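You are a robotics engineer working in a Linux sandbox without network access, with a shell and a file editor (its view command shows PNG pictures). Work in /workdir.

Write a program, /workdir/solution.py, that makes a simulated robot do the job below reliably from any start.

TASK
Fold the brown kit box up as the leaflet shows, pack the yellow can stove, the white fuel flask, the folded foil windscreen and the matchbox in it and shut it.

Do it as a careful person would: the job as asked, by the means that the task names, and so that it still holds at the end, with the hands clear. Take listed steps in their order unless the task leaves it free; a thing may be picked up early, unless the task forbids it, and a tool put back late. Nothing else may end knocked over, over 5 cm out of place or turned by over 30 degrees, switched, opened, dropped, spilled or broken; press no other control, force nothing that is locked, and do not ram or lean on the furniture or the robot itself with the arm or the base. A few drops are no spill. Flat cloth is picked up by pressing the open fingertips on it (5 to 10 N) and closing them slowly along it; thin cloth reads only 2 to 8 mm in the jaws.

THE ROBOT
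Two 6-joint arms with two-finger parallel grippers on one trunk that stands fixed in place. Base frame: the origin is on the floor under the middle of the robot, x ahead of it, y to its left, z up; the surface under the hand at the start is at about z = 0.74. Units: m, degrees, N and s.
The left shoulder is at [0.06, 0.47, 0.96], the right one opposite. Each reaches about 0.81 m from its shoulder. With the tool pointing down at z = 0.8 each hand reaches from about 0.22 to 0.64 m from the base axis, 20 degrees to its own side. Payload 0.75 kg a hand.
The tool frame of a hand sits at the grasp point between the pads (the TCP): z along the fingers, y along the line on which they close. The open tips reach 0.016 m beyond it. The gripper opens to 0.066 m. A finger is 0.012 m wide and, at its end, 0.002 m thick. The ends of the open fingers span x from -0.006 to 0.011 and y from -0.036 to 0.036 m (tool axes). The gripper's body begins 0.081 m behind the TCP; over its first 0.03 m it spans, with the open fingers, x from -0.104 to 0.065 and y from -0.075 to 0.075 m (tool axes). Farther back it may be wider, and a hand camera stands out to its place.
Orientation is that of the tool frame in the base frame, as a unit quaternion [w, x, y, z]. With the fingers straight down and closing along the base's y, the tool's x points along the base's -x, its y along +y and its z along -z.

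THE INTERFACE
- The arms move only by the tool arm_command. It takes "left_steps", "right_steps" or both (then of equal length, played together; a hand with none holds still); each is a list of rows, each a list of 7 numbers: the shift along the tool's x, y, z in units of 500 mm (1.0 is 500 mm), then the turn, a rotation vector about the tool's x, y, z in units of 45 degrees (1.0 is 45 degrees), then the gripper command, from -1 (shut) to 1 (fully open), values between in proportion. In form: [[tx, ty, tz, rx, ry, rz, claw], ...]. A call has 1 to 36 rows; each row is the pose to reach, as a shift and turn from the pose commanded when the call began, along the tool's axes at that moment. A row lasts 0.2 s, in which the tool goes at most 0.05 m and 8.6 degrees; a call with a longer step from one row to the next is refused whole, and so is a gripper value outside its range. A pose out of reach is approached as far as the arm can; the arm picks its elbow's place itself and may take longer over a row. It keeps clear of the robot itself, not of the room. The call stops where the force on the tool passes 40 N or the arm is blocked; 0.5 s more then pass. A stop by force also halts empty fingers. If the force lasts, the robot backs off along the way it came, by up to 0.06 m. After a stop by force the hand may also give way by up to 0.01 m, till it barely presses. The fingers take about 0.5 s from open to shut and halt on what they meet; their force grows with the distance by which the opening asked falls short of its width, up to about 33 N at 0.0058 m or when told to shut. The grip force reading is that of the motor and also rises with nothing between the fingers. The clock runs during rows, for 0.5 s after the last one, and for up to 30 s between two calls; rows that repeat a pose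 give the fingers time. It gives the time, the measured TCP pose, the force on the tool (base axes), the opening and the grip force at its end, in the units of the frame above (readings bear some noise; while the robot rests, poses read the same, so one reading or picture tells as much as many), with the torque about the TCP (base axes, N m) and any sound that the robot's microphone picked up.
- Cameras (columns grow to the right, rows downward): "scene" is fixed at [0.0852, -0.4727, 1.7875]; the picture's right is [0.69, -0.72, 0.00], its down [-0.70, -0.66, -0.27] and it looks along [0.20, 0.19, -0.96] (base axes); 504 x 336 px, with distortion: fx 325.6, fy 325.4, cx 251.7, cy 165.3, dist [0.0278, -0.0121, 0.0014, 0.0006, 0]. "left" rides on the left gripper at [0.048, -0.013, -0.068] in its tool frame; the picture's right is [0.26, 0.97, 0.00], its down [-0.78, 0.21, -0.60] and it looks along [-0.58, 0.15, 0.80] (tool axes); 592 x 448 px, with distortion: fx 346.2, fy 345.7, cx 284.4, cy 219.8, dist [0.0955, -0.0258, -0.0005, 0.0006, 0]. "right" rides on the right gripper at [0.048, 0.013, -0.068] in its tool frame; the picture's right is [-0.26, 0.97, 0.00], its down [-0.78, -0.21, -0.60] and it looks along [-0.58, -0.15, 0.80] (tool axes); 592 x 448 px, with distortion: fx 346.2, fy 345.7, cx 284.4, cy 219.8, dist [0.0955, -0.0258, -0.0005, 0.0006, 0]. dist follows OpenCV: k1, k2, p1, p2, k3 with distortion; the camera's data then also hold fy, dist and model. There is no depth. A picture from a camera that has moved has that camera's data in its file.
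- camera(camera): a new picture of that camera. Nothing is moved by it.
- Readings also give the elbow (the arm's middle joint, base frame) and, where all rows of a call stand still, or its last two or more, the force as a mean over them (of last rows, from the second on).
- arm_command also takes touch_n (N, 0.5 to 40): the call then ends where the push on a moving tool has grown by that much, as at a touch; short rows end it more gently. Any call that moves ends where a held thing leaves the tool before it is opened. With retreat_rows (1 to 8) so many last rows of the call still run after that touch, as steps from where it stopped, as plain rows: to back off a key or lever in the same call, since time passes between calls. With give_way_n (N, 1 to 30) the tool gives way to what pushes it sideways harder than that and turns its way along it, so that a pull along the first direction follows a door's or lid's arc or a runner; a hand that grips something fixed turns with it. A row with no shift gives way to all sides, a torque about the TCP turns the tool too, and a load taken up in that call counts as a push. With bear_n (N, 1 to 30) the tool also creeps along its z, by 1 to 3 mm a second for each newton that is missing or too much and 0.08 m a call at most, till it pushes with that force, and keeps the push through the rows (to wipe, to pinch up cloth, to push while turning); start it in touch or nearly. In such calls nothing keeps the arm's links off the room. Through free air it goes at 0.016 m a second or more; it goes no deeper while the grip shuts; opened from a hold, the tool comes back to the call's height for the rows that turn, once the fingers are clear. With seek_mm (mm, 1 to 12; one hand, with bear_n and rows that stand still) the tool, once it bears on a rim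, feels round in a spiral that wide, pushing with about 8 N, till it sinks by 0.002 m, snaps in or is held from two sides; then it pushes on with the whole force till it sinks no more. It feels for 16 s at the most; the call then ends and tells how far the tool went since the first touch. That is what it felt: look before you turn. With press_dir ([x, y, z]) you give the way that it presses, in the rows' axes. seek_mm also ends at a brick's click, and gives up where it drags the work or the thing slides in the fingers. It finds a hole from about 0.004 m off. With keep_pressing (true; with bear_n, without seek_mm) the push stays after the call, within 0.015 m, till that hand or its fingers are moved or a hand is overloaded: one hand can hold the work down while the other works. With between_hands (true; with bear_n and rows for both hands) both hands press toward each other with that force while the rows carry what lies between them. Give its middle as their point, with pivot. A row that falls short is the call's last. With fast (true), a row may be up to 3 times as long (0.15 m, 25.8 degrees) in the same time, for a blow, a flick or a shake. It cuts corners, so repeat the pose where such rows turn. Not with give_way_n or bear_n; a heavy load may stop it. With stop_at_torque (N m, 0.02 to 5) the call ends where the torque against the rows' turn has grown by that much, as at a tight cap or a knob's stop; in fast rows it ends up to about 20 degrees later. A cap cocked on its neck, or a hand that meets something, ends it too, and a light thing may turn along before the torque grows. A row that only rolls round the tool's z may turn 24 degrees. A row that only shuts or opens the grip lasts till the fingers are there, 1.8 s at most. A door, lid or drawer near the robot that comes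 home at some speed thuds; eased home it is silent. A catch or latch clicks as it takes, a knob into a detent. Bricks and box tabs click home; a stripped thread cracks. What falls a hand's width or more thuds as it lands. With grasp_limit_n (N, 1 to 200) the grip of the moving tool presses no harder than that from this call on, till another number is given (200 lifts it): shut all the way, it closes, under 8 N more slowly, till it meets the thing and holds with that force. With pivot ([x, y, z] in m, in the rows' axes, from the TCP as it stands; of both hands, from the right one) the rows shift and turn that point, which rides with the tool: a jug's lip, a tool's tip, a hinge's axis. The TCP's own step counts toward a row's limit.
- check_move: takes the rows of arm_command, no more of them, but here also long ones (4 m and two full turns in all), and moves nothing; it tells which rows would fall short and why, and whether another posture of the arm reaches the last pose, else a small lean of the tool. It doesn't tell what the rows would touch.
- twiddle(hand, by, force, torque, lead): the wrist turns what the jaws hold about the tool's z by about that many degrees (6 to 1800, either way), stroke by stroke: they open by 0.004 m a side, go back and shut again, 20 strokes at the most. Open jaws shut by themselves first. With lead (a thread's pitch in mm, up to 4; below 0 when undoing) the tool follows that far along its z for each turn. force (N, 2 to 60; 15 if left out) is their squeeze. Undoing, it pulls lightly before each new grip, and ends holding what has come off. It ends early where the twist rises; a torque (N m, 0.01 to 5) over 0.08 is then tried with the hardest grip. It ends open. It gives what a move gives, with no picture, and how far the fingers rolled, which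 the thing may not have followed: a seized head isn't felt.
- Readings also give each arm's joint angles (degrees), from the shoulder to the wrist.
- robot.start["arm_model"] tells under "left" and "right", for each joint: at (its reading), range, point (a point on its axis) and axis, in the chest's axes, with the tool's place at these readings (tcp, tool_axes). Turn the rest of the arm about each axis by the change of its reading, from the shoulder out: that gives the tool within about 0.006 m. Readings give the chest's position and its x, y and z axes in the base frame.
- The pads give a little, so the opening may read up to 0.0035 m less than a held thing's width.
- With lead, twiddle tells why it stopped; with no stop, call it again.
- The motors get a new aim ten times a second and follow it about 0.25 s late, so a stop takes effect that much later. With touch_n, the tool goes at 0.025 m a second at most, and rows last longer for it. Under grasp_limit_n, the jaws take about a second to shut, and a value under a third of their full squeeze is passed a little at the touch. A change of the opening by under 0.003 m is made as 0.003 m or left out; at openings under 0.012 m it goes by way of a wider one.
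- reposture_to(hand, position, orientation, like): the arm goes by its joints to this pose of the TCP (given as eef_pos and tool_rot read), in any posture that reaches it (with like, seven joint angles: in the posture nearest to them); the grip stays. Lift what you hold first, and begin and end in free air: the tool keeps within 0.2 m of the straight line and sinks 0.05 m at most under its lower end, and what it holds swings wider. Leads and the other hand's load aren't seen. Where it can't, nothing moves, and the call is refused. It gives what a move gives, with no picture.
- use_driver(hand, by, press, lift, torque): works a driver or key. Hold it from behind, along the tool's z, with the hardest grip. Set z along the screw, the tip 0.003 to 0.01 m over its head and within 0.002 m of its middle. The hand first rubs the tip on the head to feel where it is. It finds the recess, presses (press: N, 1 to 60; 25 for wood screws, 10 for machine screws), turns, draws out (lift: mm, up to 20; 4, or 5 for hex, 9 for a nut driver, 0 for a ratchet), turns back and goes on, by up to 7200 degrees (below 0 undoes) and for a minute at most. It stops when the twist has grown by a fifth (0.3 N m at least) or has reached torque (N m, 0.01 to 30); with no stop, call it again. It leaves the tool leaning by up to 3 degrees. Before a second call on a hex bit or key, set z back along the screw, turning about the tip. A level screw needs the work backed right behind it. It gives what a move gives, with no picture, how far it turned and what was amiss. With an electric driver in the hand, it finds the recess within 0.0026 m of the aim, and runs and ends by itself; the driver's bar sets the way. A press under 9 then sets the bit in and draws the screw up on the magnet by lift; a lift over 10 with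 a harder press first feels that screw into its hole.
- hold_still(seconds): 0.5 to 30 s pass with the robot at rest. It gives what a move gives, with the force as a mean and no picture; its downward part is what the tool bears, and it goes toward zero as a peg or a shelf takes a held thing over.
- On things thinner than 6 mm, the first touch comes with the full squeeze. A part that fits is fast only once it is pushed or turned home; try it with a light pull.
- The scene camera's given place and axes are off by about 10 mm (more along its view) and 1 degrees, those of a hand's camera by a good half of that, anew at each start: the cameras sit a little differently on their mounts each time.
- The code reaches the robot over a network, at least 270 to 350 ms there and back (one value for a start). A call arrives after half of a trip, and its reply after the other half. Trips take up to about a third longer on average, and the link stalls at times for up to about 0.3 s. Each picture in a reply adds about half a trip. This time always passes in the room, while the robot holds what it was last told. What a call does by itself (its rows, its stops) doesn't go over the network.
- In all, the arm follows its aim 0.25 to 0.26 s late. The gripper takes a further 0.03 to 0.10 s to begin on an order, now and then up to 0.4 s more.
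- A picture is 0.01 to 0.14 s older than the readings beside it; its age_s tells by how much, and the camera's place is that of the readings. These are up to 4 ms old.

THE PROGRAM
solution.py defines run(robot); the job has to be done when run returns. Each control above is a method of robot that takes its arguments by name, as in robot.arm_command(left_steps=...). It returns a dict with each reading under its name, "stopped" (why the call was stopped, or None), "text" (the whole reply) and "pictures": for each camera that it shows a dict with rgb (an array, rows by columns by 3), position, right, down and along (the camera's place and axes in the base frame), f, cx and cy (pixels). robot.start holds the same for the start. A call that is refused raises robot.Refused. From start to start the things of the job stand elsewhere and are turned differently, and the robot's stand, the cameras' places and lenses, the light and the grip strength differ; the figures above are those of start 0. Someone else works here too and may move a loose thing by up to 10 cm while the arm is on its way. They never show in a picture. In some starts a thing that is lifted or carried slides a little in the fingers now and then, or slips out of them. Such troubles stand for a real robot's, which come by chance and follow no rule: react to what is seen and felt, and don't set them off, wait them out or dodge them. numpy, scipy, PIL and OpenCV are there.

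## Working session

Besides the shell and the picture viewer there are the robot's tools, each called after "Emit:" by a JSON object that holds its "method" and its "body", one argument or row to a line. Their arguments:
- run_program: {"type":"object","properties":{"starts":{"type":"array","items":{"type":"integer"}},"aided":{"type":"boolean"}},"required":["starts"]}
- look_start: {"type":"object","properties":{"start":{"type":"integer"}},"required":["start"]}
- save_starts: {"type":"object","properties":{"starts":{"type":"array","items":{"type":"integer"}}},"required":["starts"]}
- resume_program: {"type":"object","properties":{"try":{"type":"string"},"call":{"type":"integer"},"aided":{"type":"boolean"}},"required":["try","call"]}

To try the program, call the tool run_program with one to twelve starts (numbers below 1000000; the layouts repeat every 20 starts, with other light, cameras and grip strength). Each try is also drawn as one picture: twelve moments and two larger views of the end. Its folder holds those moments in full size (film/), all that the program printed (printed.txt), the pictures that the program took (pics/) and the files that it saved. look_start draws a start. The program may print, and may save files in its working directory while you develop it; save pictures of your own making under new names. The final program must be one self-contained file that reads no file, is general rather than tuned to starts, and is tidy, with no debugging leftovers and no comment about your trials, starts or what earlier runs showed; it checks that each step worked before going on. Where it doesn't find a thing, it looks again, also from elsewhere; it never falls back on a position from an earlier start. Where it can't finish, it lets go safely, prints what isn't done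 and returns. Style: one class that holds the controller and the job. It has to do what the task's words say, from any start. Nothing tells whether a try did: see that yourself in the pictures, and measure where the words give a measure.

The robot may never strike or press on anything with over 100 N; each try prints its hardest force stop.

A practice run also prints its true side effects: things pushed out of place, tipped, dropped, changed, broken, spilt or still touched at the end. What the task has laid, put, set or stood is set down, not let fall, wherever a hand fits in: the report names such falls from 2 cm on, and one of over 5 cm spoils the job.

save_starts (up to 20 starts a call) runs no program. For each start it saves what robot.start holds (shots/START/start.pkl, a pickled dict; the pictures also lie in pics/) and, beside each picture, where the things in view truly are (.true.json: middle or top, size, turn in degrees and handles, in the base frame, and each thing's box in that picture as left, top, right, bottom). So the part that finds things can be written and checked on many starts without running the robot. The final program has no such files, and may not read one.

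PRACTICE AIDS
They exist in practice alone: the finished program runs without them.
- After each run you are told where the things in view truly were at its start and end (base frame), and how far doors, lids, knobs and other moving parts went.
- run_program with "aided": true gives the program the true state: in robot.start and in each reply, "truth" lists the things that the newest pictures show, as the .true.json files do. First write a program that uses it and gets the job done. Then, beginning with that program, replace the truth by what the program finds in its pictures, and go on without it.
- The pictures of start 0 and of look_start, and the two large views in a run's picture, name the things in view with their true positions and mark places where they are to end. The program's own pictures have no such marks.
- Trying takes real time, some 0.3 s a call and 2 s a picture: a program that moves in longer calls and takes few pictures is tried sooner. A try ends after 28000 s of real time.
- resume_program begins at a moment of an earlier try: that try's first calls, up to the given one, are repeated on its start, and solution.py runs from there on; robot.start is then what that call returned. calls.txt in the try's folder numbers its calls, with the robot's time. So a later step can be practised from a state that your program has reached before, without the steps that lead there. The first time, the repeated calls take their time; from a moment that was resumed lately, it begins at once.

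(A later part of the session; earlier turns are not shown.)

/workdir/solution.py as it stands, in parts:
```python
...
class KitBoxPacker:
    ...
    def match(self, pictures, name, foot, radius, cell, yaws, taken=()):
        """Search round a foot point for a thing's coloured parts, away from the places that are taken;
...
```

Emit:
{"method": "run_program", "body": {
  "starts": [23,44,67,88],
  "aided": true
}}

```text
start 23: the program ran to its end; ended at 2546 s after 1148 calls; force stops 0; side effects: none; picture: runs/101_start23/film.png
truly, at the start (base frame, m): brown kit box middle [0.414, -0.344, 0.742], turned -166.0 degrees; yellow can stove middle [0.403, -0.028, 0.772], turned 120.0 degrees; brown kit box inside top [0.414, -0.346, 0.743], turned -166.0 degrees; white fuel flask middle [0.461, 0.052, 0.761], turned 120.0 degrees; folded foil windscreen middle [0.534, 0.095, 0.758], turned 120.0 degrees; matchbox middle [0.361, 0.045, 0.757], turned -150.0 degrees; brown kit box left side middle [0.533, -0.313, 0.742], turned to -0.0 degrees (shut 90.0, open 0.0); brown kit box back wall middle [0.445, -0.463, 0.742], turned to 0.1 degrees (shut 90.0, open 0.0); brown kit box left back ear middle [0.564, -0.432, 0.742], turned to 0.0 degrees (shut 90.0, open 0.0); brown kit box front wall middle [0.383, -0.225, 0.742], turned to -0.0 degrees (shut 90.0, open 0.0); brown kit box right side middle [0.295, -0.375, 0.742], turned to 0.0 degrees (shut 90.0, open 0.0); box leaflet middle [0.712, -0.332, 0.873], turned -86.0 degrees; brown kit box left front ear middle [0.502, -0.195, 0.742], turned to -0.0 degrees (shut 90.0, open 0.0); brown kit box wall top middle [0.376, -0.196, 0.742], turned to 0.0 degrees (shut 90.0, open 0.0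); brown kit box right back ear middle [0.326, -0.493, 0.741], turned to 0.0 degrees (shut 90.0, open 0.0); brown kit box inner wall middle [0.368, -0.167, 0.742], turned to 0.0 degrees (shut 90.0, open 0.0)
truly, at the end (base frame, m): brown kit box middle [0.434, -0.381, 0.742], turned 180.0 degrees; yellow can stove middle [0.403, -0.028, 0.772], turned 120.0 degrees; brown kit box inside top [0.434, -0.383, 0.743], turned 180.0 degrees; white fuel flask middle [0.461, 0.052, 0.761], turned 120.0 degrees; folded foil windscreen middle [0.534, 0.095, 0.758], turned 120.0 degrees; matchbox middle [0.361, 0.045, 0.757], turned -150.0 degrees; brown kit box right lid wing middle [0.342, -0.626, 0.762], turned to 94.6 degrees (shut 90.0, open 0.0); brown kit box lid flap middle [0.432, -0.713, 0.764], turned to 93.0 degrees (shut 90.0, open 0.0); brown kit box lid middle [0.432, -0.623, 0.741], turned to 0.0 degrees (shut 90.0, open 0.0); brown kit box left lid wing middle [0.523, -0.627, 0.762], turned to 93.1 degrees (shut 90.0, open 0.0); brown kit box right back ear middle [0.365, -0.478, 0.769], turned to 82.4 degrees (shut 90.0, open 0.0); kit goods board middle [0.457, 0.049, 0.75], turned 120.0 degrees; brown kit box back wall middle [0.433, -0.505, 0.742], turned to -0.0 degrees (shut 90.0, open 0.0); brown kit box left back ear middle [0.501, -0.478, 0.769], turned to 83.9 degrees (shut 90.0, open 0.0); green camp t-shirt middle [0.637, -0.714, 0.769], its own corners (two of the hem, then the upper outer ends) [[0.736, -0.72, 0.742], [0.662, -0.73, 0.741], [0.643, -0.613, 0.741], [0.709, -0.784, 0.743]], the middle of its top edge [0.5, -0.726, 0.746], 20% lying open; brown kit box right side middle [0.337, -0.381, 0.768], turned to 88.7 degrees (shut 90.0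, open 0.0)
truly, parts that move: brown kit box left side turns from 90 (shut) to 0 (open) degrees: -0 at the start, -0 to 144.9 on the way, 88.7 at the end; brown kit box back wall turns from 90 (shut) to 0 (open) degrees: 0.1 at the start, -3.2 to 0.2 on the way, -0 at the end; brown kit box left back ear turns from 90 (shut) to 0 (open) degrees: 0 at the start, -19.8 to 143.2 on the way, 83.9 at the end; brown kit box front wall turns from 90 (shut) to 0 (open) degrees: -0 at the start, -0.1 to 94.4 on the way, 89.6 at the end; brown kit box right side turns from 90 (shut) to 0 (open) degrees: 0 at the start, 0 to 142.1 on the way, 88.7 at the end; brown kit box left front ear turns from 90 (shut) to 0 (open) degrees: -0 at the start, -19.5 to 141.1 on the way, 89.6 at the end; brown kit box wall top turns from 90 (shut) to 0 (open) degrees: 0 at the start, 0 to 81.5 on the way, 79.6 at the end; brown kit box right back ear turns from 90 (shut) to 0 (open) degrees: 0 at the start, -13.8 to 140.7 on the way, 82.4 at the end
TROUBLE the windscreen is not to be seen

start 44: the program ran to its end; ended at 3205 s after 1411 calls; force stops 4, the hardest at 69 N; side effects: none; picture: runs/101_start44/film.png
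truly, at the start (base frame, m): brown kit box middle [0.421, -0.424, 0.741], turned 179.0 degrees; yellow can stove middle [0.51, -0.04, 0.772], turned -179.0 degrees; brown kit box inside top [0.421, -0.425, 0.743], turned 179.0 degrees; white fuel flask middle [0.468, 0.049, 0.761], turned -179.0 degrees; folded foil windscreen middle [0.466, 0.134, 0.758], turned -179.0 degrees; matchbox middle [0.425, -0.042, 0.757], turned -89.0 degrees; brown kit box front wall middle [0.424, -0.301, 0.741], turned to -0.0 degrees (shut 90.0, open 0.0); brown kit box wall top middle [0.425, -0.271, 0.741], turned to -0.0 degrees (shut 90.0, open 0.0); kit goods board middle [0.468, 0.044, 0.75], turned -179.0 degrees; brown kit box inner wall middle [0.426, -0.241, 0.741], turned to -0.0 degrees (shut 90.0, open 0.0); brown kit box right side middle [0.298, -0.421, 0.741], turned to 0.0 degrees (shut 90.0, open 0.0); brown kit box right front ear middle [0.301, -0.298, 0.741], turned to -0.0 degrees (shut 90.0, open 0.0); brown kit box left side middle [0.545, -0.427, 0.741], turned to 0.0 degrees (shut 90.0, open 0.0); brown kit box left front ear middle [0.547, -0.304, 0.741], turned to -0.0 degrees (shut 90.0, open 0.0); brown kit box back wall middle [0.418, -0.547, 0.741], turned to -0.0 degrees (shut 90.0, open 0.0); brown kit box right back ear middle [0.295, -0.543, 0.741], turned to 0.0 degrees (shut 90.0, open 0.0)
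truly, at the end (base frame, m): brown kit box middle [0.362, -0.288, 0.741], turned 179.0 degrees; folded foil windscreen middle [0.391, -0.252, 0.752], turned -1.0 degrees; brown kit box back wall middle [0.361, -0.386, 0.768], turned to 87.5 degrees (shut 90.0, open 0.0); brown kit box lid middle [0.362, -0.296, 0.797], turned to 90.8 degrees (shut 90.0, open 0.0); brown kit box right lid wing middle [0.272, -0.29, 0.776], turned to 95.8 degrees (shut 90.0, open 0.0); brown kit box right side middle [0.265, -0.287, 0.768], turned to 89.1 degrees (shut 90.0, open 0.0); brown kit box left side middle [0.459, -0.29, 0.768], turned to 89.1 degrees (shut 90.0, open 0.0); brown kit box wall top middle [0.364, -0.195, 0.795], turned to 77.7 degrees (shut 90.0, open 0.0); brown kit box inner wall middle [0.364, -0.199, 0.77], turned to 101.4 degrees (shut 90.0, open 0.0); kit goods board middle [0.468, 0.044, 0.75], turned -179.0 degrees; box leaflet middle [0.757, -0.403, 0.873], turned -100.0 degrees
truly, parts that move: brown kit box front wall turns from 90 (shut) to 0 (open) degrees: -0 at the start, -0.1 to 98.3 on the way, 89.6 at the end; brown kit box wall top turns from 90 (shut) to 0 (open) degrees: -0 at the start, -0.2 to 82.9 on the way, 77.7 at the end; brown kit box inner wall turns from 90 (shut) to 0 (open) degrees: -0 at the start, -0 to 154.9 on the way, 101.4 at the end; brown kit box right side turns from 90 (shut) to 0 (open) degrees: 0 at the start, 0 to 148.2 on the way, 89.1 at the end; brown kit box right front ear turns from 90 (shut) to 0 (open) degrees: -0 at the start, -27.9 to 140.5 on the way, 89.6 at the end; brown kit box left side turns from 90 (shut) to 0 (open) degrees: 0 at the start, 0 to 145.6 on the way, 89.1 at the end; brown kit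 box left front ear turns from 90 (shut) to 0 (open) degrees: -0 at the start, -21.2 to 142.3 on the way, 89.6 at the end; brown kit box back wall turns from 90 (shut) to 0 (open) degrees: -0 at the start, -3.1 to 90.5 on the way, 87.5 at the end
done

start 67: the program ran to its end; ended at 2801 s after 1347 calls; force stops 1, the hardest at 40 N; side effects: none; picture: runs/101_start67/film.png
truly, at the start (base frame, m): brown kit box middle [0.358, -0.228, 0.741], turned -165.0 degrees; yellow can stove middle [0.508, 0.048, 0.772], turned 138.0 degrees; brown kit box inside top [0.359, -0.23, 0.743], turned -165.0 degrees; white fuel flask middle [0.538, 0.142, 0.761], turned 138.0 degrees; folded foil windscreen middle [0.595, 0.205, 0.758], turned 138.0 degrees; matchbox middle [0.445, 0.105, 0.757], turned -132.0 degrees; kit goods board middle [0.535, 0.138, 0.75], turned 138.0 degrees; brown kit box right front ear middle [0.208, -0.14, 0.741], turned to -0.0 degrees (shut 90.0, open 0.0); brown kit box front wall middle [0.327, -0.109, 0.741], turned to -0.0 degrees (shut 90.0, open 0.0); brown kit box wall top middle [0.32, -0.08, 0.741], turned to -0.0 degrees (shut 90.0, open 0.0); brown kit box inner wall middle [0.312, -0.051, 0.741], turned to -0.0 degrees (shut 90.0, open 0.0); brown kit box right side middle [0.239, -0.259, 0.741], turned to -0.0 degrees (shut 90.0, open 0.0); brown kit box left front ear middle [0.446, -0.078, 0.741], turned to -0.0 degrees (shut 90.0, open 0.0); brown kit box left side middle [0.477, -0.197, 0.741], turned to 0.0 degrees (shut 90.0, open 0.0); brown kit box right back ear middle [0.27, -0.378, 0.741], turned to 0.0 degrees (shut 90.0, open 0.0); brown kit box back wall middle [0.389, -0.347,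 0.741], turned to -0.0 degrees (shut 90.0, open 0.0)
truly, at the end (base frame, m): brown kit box middle [0.42, -0.377, 0.742], turned -177.0 degrees; yellow can stove middle [0.508, 0.048, 0.772], turned 138.0 degrees; brown kit box inside top [0.42, -0.378, 0.743], turned -177.0 degrees; white fuel flask middle [0.538, 0.142, 0.761], turned 138.0 degrees; folded foil windscreen middle [0.595, 0.205, 0.758], turned 138.0 degrees; matchbox middle [0.445, 0.105, 0.757], turned -132.0 degrees; brown kit box right back ear middle [0.357, -0.477, 0.769], turned to 81.8 degrees (shut 90.0, open 0.0); brown kit box right side middle [0.323, -0.381, 0.768], turned to 88.9 degrees (shut 90.0, open 0.0); brown kit box back wall middle [0.426, -0.5, 0.742], turned to 0.0 degrees (shut 90.0, open 0.0); brown kit box left back ear middle [0.493, -0.471, 0.769], turned to 81.0 degrees (shut 90.0, open 0.0); brown kit box wall top middle [0.415, -0.283, 0.795], turned to 81.9 degrees (shut 90.0, open 0.0); brown kit box right lid wing middle [0.342, -0.626, 0.762], turned to 93.1 degrees (shut 90.0, open 0.0); brown kit box inner wall middle [0.416, -0.287, 0.769], turned to 97.2 degrees (shut 90.0, open 0.0); brown kit box left side middle [0.517, -0.372, 0.768], turned to 88.9 degrees (shut 90.0, open 0.0); brown kit box front wall middle [0.415, -0.28, 0.768], turned to 89.5 degrees (shut 90.0, open 0.0); brown kit box lid middle [0.433, -0.617, 0.741], turned to -0.0 degrees (shut 90.0, open 0.0)
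truly, parts that move: brown kit box right front ear turns from 90 (shut) to 0 (open) degrees: -0 at the start, -22.1 to 135.6 on the way, 89.6 at the end; brown kit box front wall turns from 90 (shut) to 0 (open) degrees: -0 at the start, -0.1 to 92.3 on the way, 89.5 at the end; brown kit box wall top turns from 90 (shut) to 0 (open) degrees: -0 at the start, -0 to 83.7 on the way, 81.9 at the end; brown kit box inner wall turns from 90 (shut) to 0 (open) degrees: -0 at the start, -0 to 155 on the way, 97.2 at the end; brown kit box right side turns from 90 (shut) to 0 (open) degrees: -0 at the start, -0 to 145.8 on the way, 88.9 at the end; brown kit box left front ear turns from 90 (shut) to 0 (open) degrees: -0 at the start, -21.7 to 139.5 on the way, 89.6 at the end; brown kit box left side turns from 90 (shut) to 0 (open) degrees: 0 at the start, 0 to 145.7 on the way, 88.9 at the end; brown kit box right back ear turns from 90 (shut) to 0 (open) degrees: 0 at the start, -22.4 to 139.4 on the way, 81.8 at the end
TROUBLE the goods are not all packed

start 88: the program ran to its end; ended at 2768 s after 1226 calls; force stops 1, the hardest at 40 N; side effects: none; picture: runs/101_start88/film.png
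truly, at the start (base frame, m): brown kit box middle [0.401, -0.428, 0.741], turned -179.0 degrees; yellow can stove middle [0.302, 0.121, 0.772], turned 1.0 degrees; brown kit box inside top [0.401, -0.43, 0.743], turned -179.0 degrees; white fuel flask middle [0.343, 0.032, 0.761], turned 1.0 degrees; folded foil windscreen middle [0.345, -0.053, 0.758], turned 1.0 degrees; matchbox middle [0.387, 0.122, 0.757], turned 91.0 degrees; kit goods board middle [0.343, 0.037, 0.75], turned 1.0 degrees; brown kit box front wall middle [0.4, -0.305, 0.741], turned to -0.0 degrees (shut 90.0, open 0.0); brown kit box right side middle [0.278, -0.43, 0.741], turned to 0.0 degrees (shut 90.0, open 0.0); brown kit box wall top middle [0.399, -0.275, 0.741], turned to -0.0 degrees (shut 90.0, open 0.0); brown kit box right front ear middle [0.277, -0.307, 0.741], turned to -0.0 degrees (shut 90.0, open 0.0); brown kit box inner wall middle [0.399, -0.246, 0.741], turned to -0.0 degrees (shut 90.0, open 0.0); brown kit box left side middle [0.524, -0.427, 0.741], turned to 0.0 degrees (shut 90.0, open 0.0); brown kit box back wall middle [0.403, -0.552, 0.741], turned to -0.0 degrees (shut 90.0, open 0.0); brown kit box left front ear middle [0.523, -0.304, 0.741], turned to -0.0 degrees (shut 90.0, open 0.0); brown kit box right back ear middle [0.28, -0.552, 0.741], turned to 0.0 degrees (shut 90.0, open 0.0)
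truly, at the end (base frame, m): brown kit box middle [0.425, -0.389, 0.741], turned 178.0 degrees; yellow can stove middle [0.302, 0.121, 0.772], turned 1.0 degrees; brown kit box inside top [0.425, -0.39, 0.743], turned 178.0 degrees; white fuel flask middle [0.344, 0.028, 0.761], turned -21.0 degrees; folded foil windscreen middle [0.454, -0.354, 0.752], turned 178.0 degrees; matchbox middle [0.387, 0.122, 0.757], turned 91.0 degrees; kit goods board middle [0.343, 0.037, 0.75], turned 1.0 degrees; brown kit box wall top middle [0.428, -0.295, 0.795], turned to 81.5 degrees (shut 90.0, open 0.0); brown kit box front wall middle [0.428, -0.292, 0.768], turned to 89.5 degrees (shut 90.0, open 0.0); brown kit box inner wall middle [0.428, -0.299, 0.769], turned to 97.6 degrees (shut 90.0, open 0.0); brown kit box right side middle [0.328, -0.386, 0.768], turned to 88.8 degrees (shut 90.0, open 0.0); checked dish towel middle [0.762, 0.022, 0.761], its own corners [[0.762, -0.12, 0.741], [0.714, -0.016, 0.741], [0.811, 0.114, 0.741], [0.839, 0.017, 0.742]], 20% lying open
truly, parts that move: brown kit box front wall turns from 90 (shut) to 0 (open) degrees: -0 at the start, -0.1 to 92.8 on the way, 89.5 at the end; brown kit box right side turns from 90 (shut) to 0 (open) degrees: 0 at the start, 0 to 142.3 on the way, 88.8 at the end; brown kit box wall top turns from 90 (shut) to 0 (open) degrees: -0 at the start, -0 to 83.4 on the way, 81.5 at the end; brown kit box right front ear turns from 90 (shut) to 0 (open) degrees: -0 at the start, -13.2 to 141.1 on the way, 89.6 at the end; brown kit box inner wall turns from 90 (shut) to 0 (open) degrees: -0 at the start, -0.1 to 155 on the way, 97.6 at the end; brown kit box left side turns from 90 (shut) to 0 (open) degrees: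 0 at the start, 0 to 146.8 on the way, 88.8 at the end; brown kit box back wall turns from 90 (shut) to 0 (open) degrees: -0 at the start, -2.3 to 0.4 on the way, 0 at the end; brown kit box left front ear turns from 90 (shut) to 0 (open) degrees: -0 at the start, -24.9 to 139.8 on the way, 89.6 at the end
TROUBLE the goods are not all packed
```

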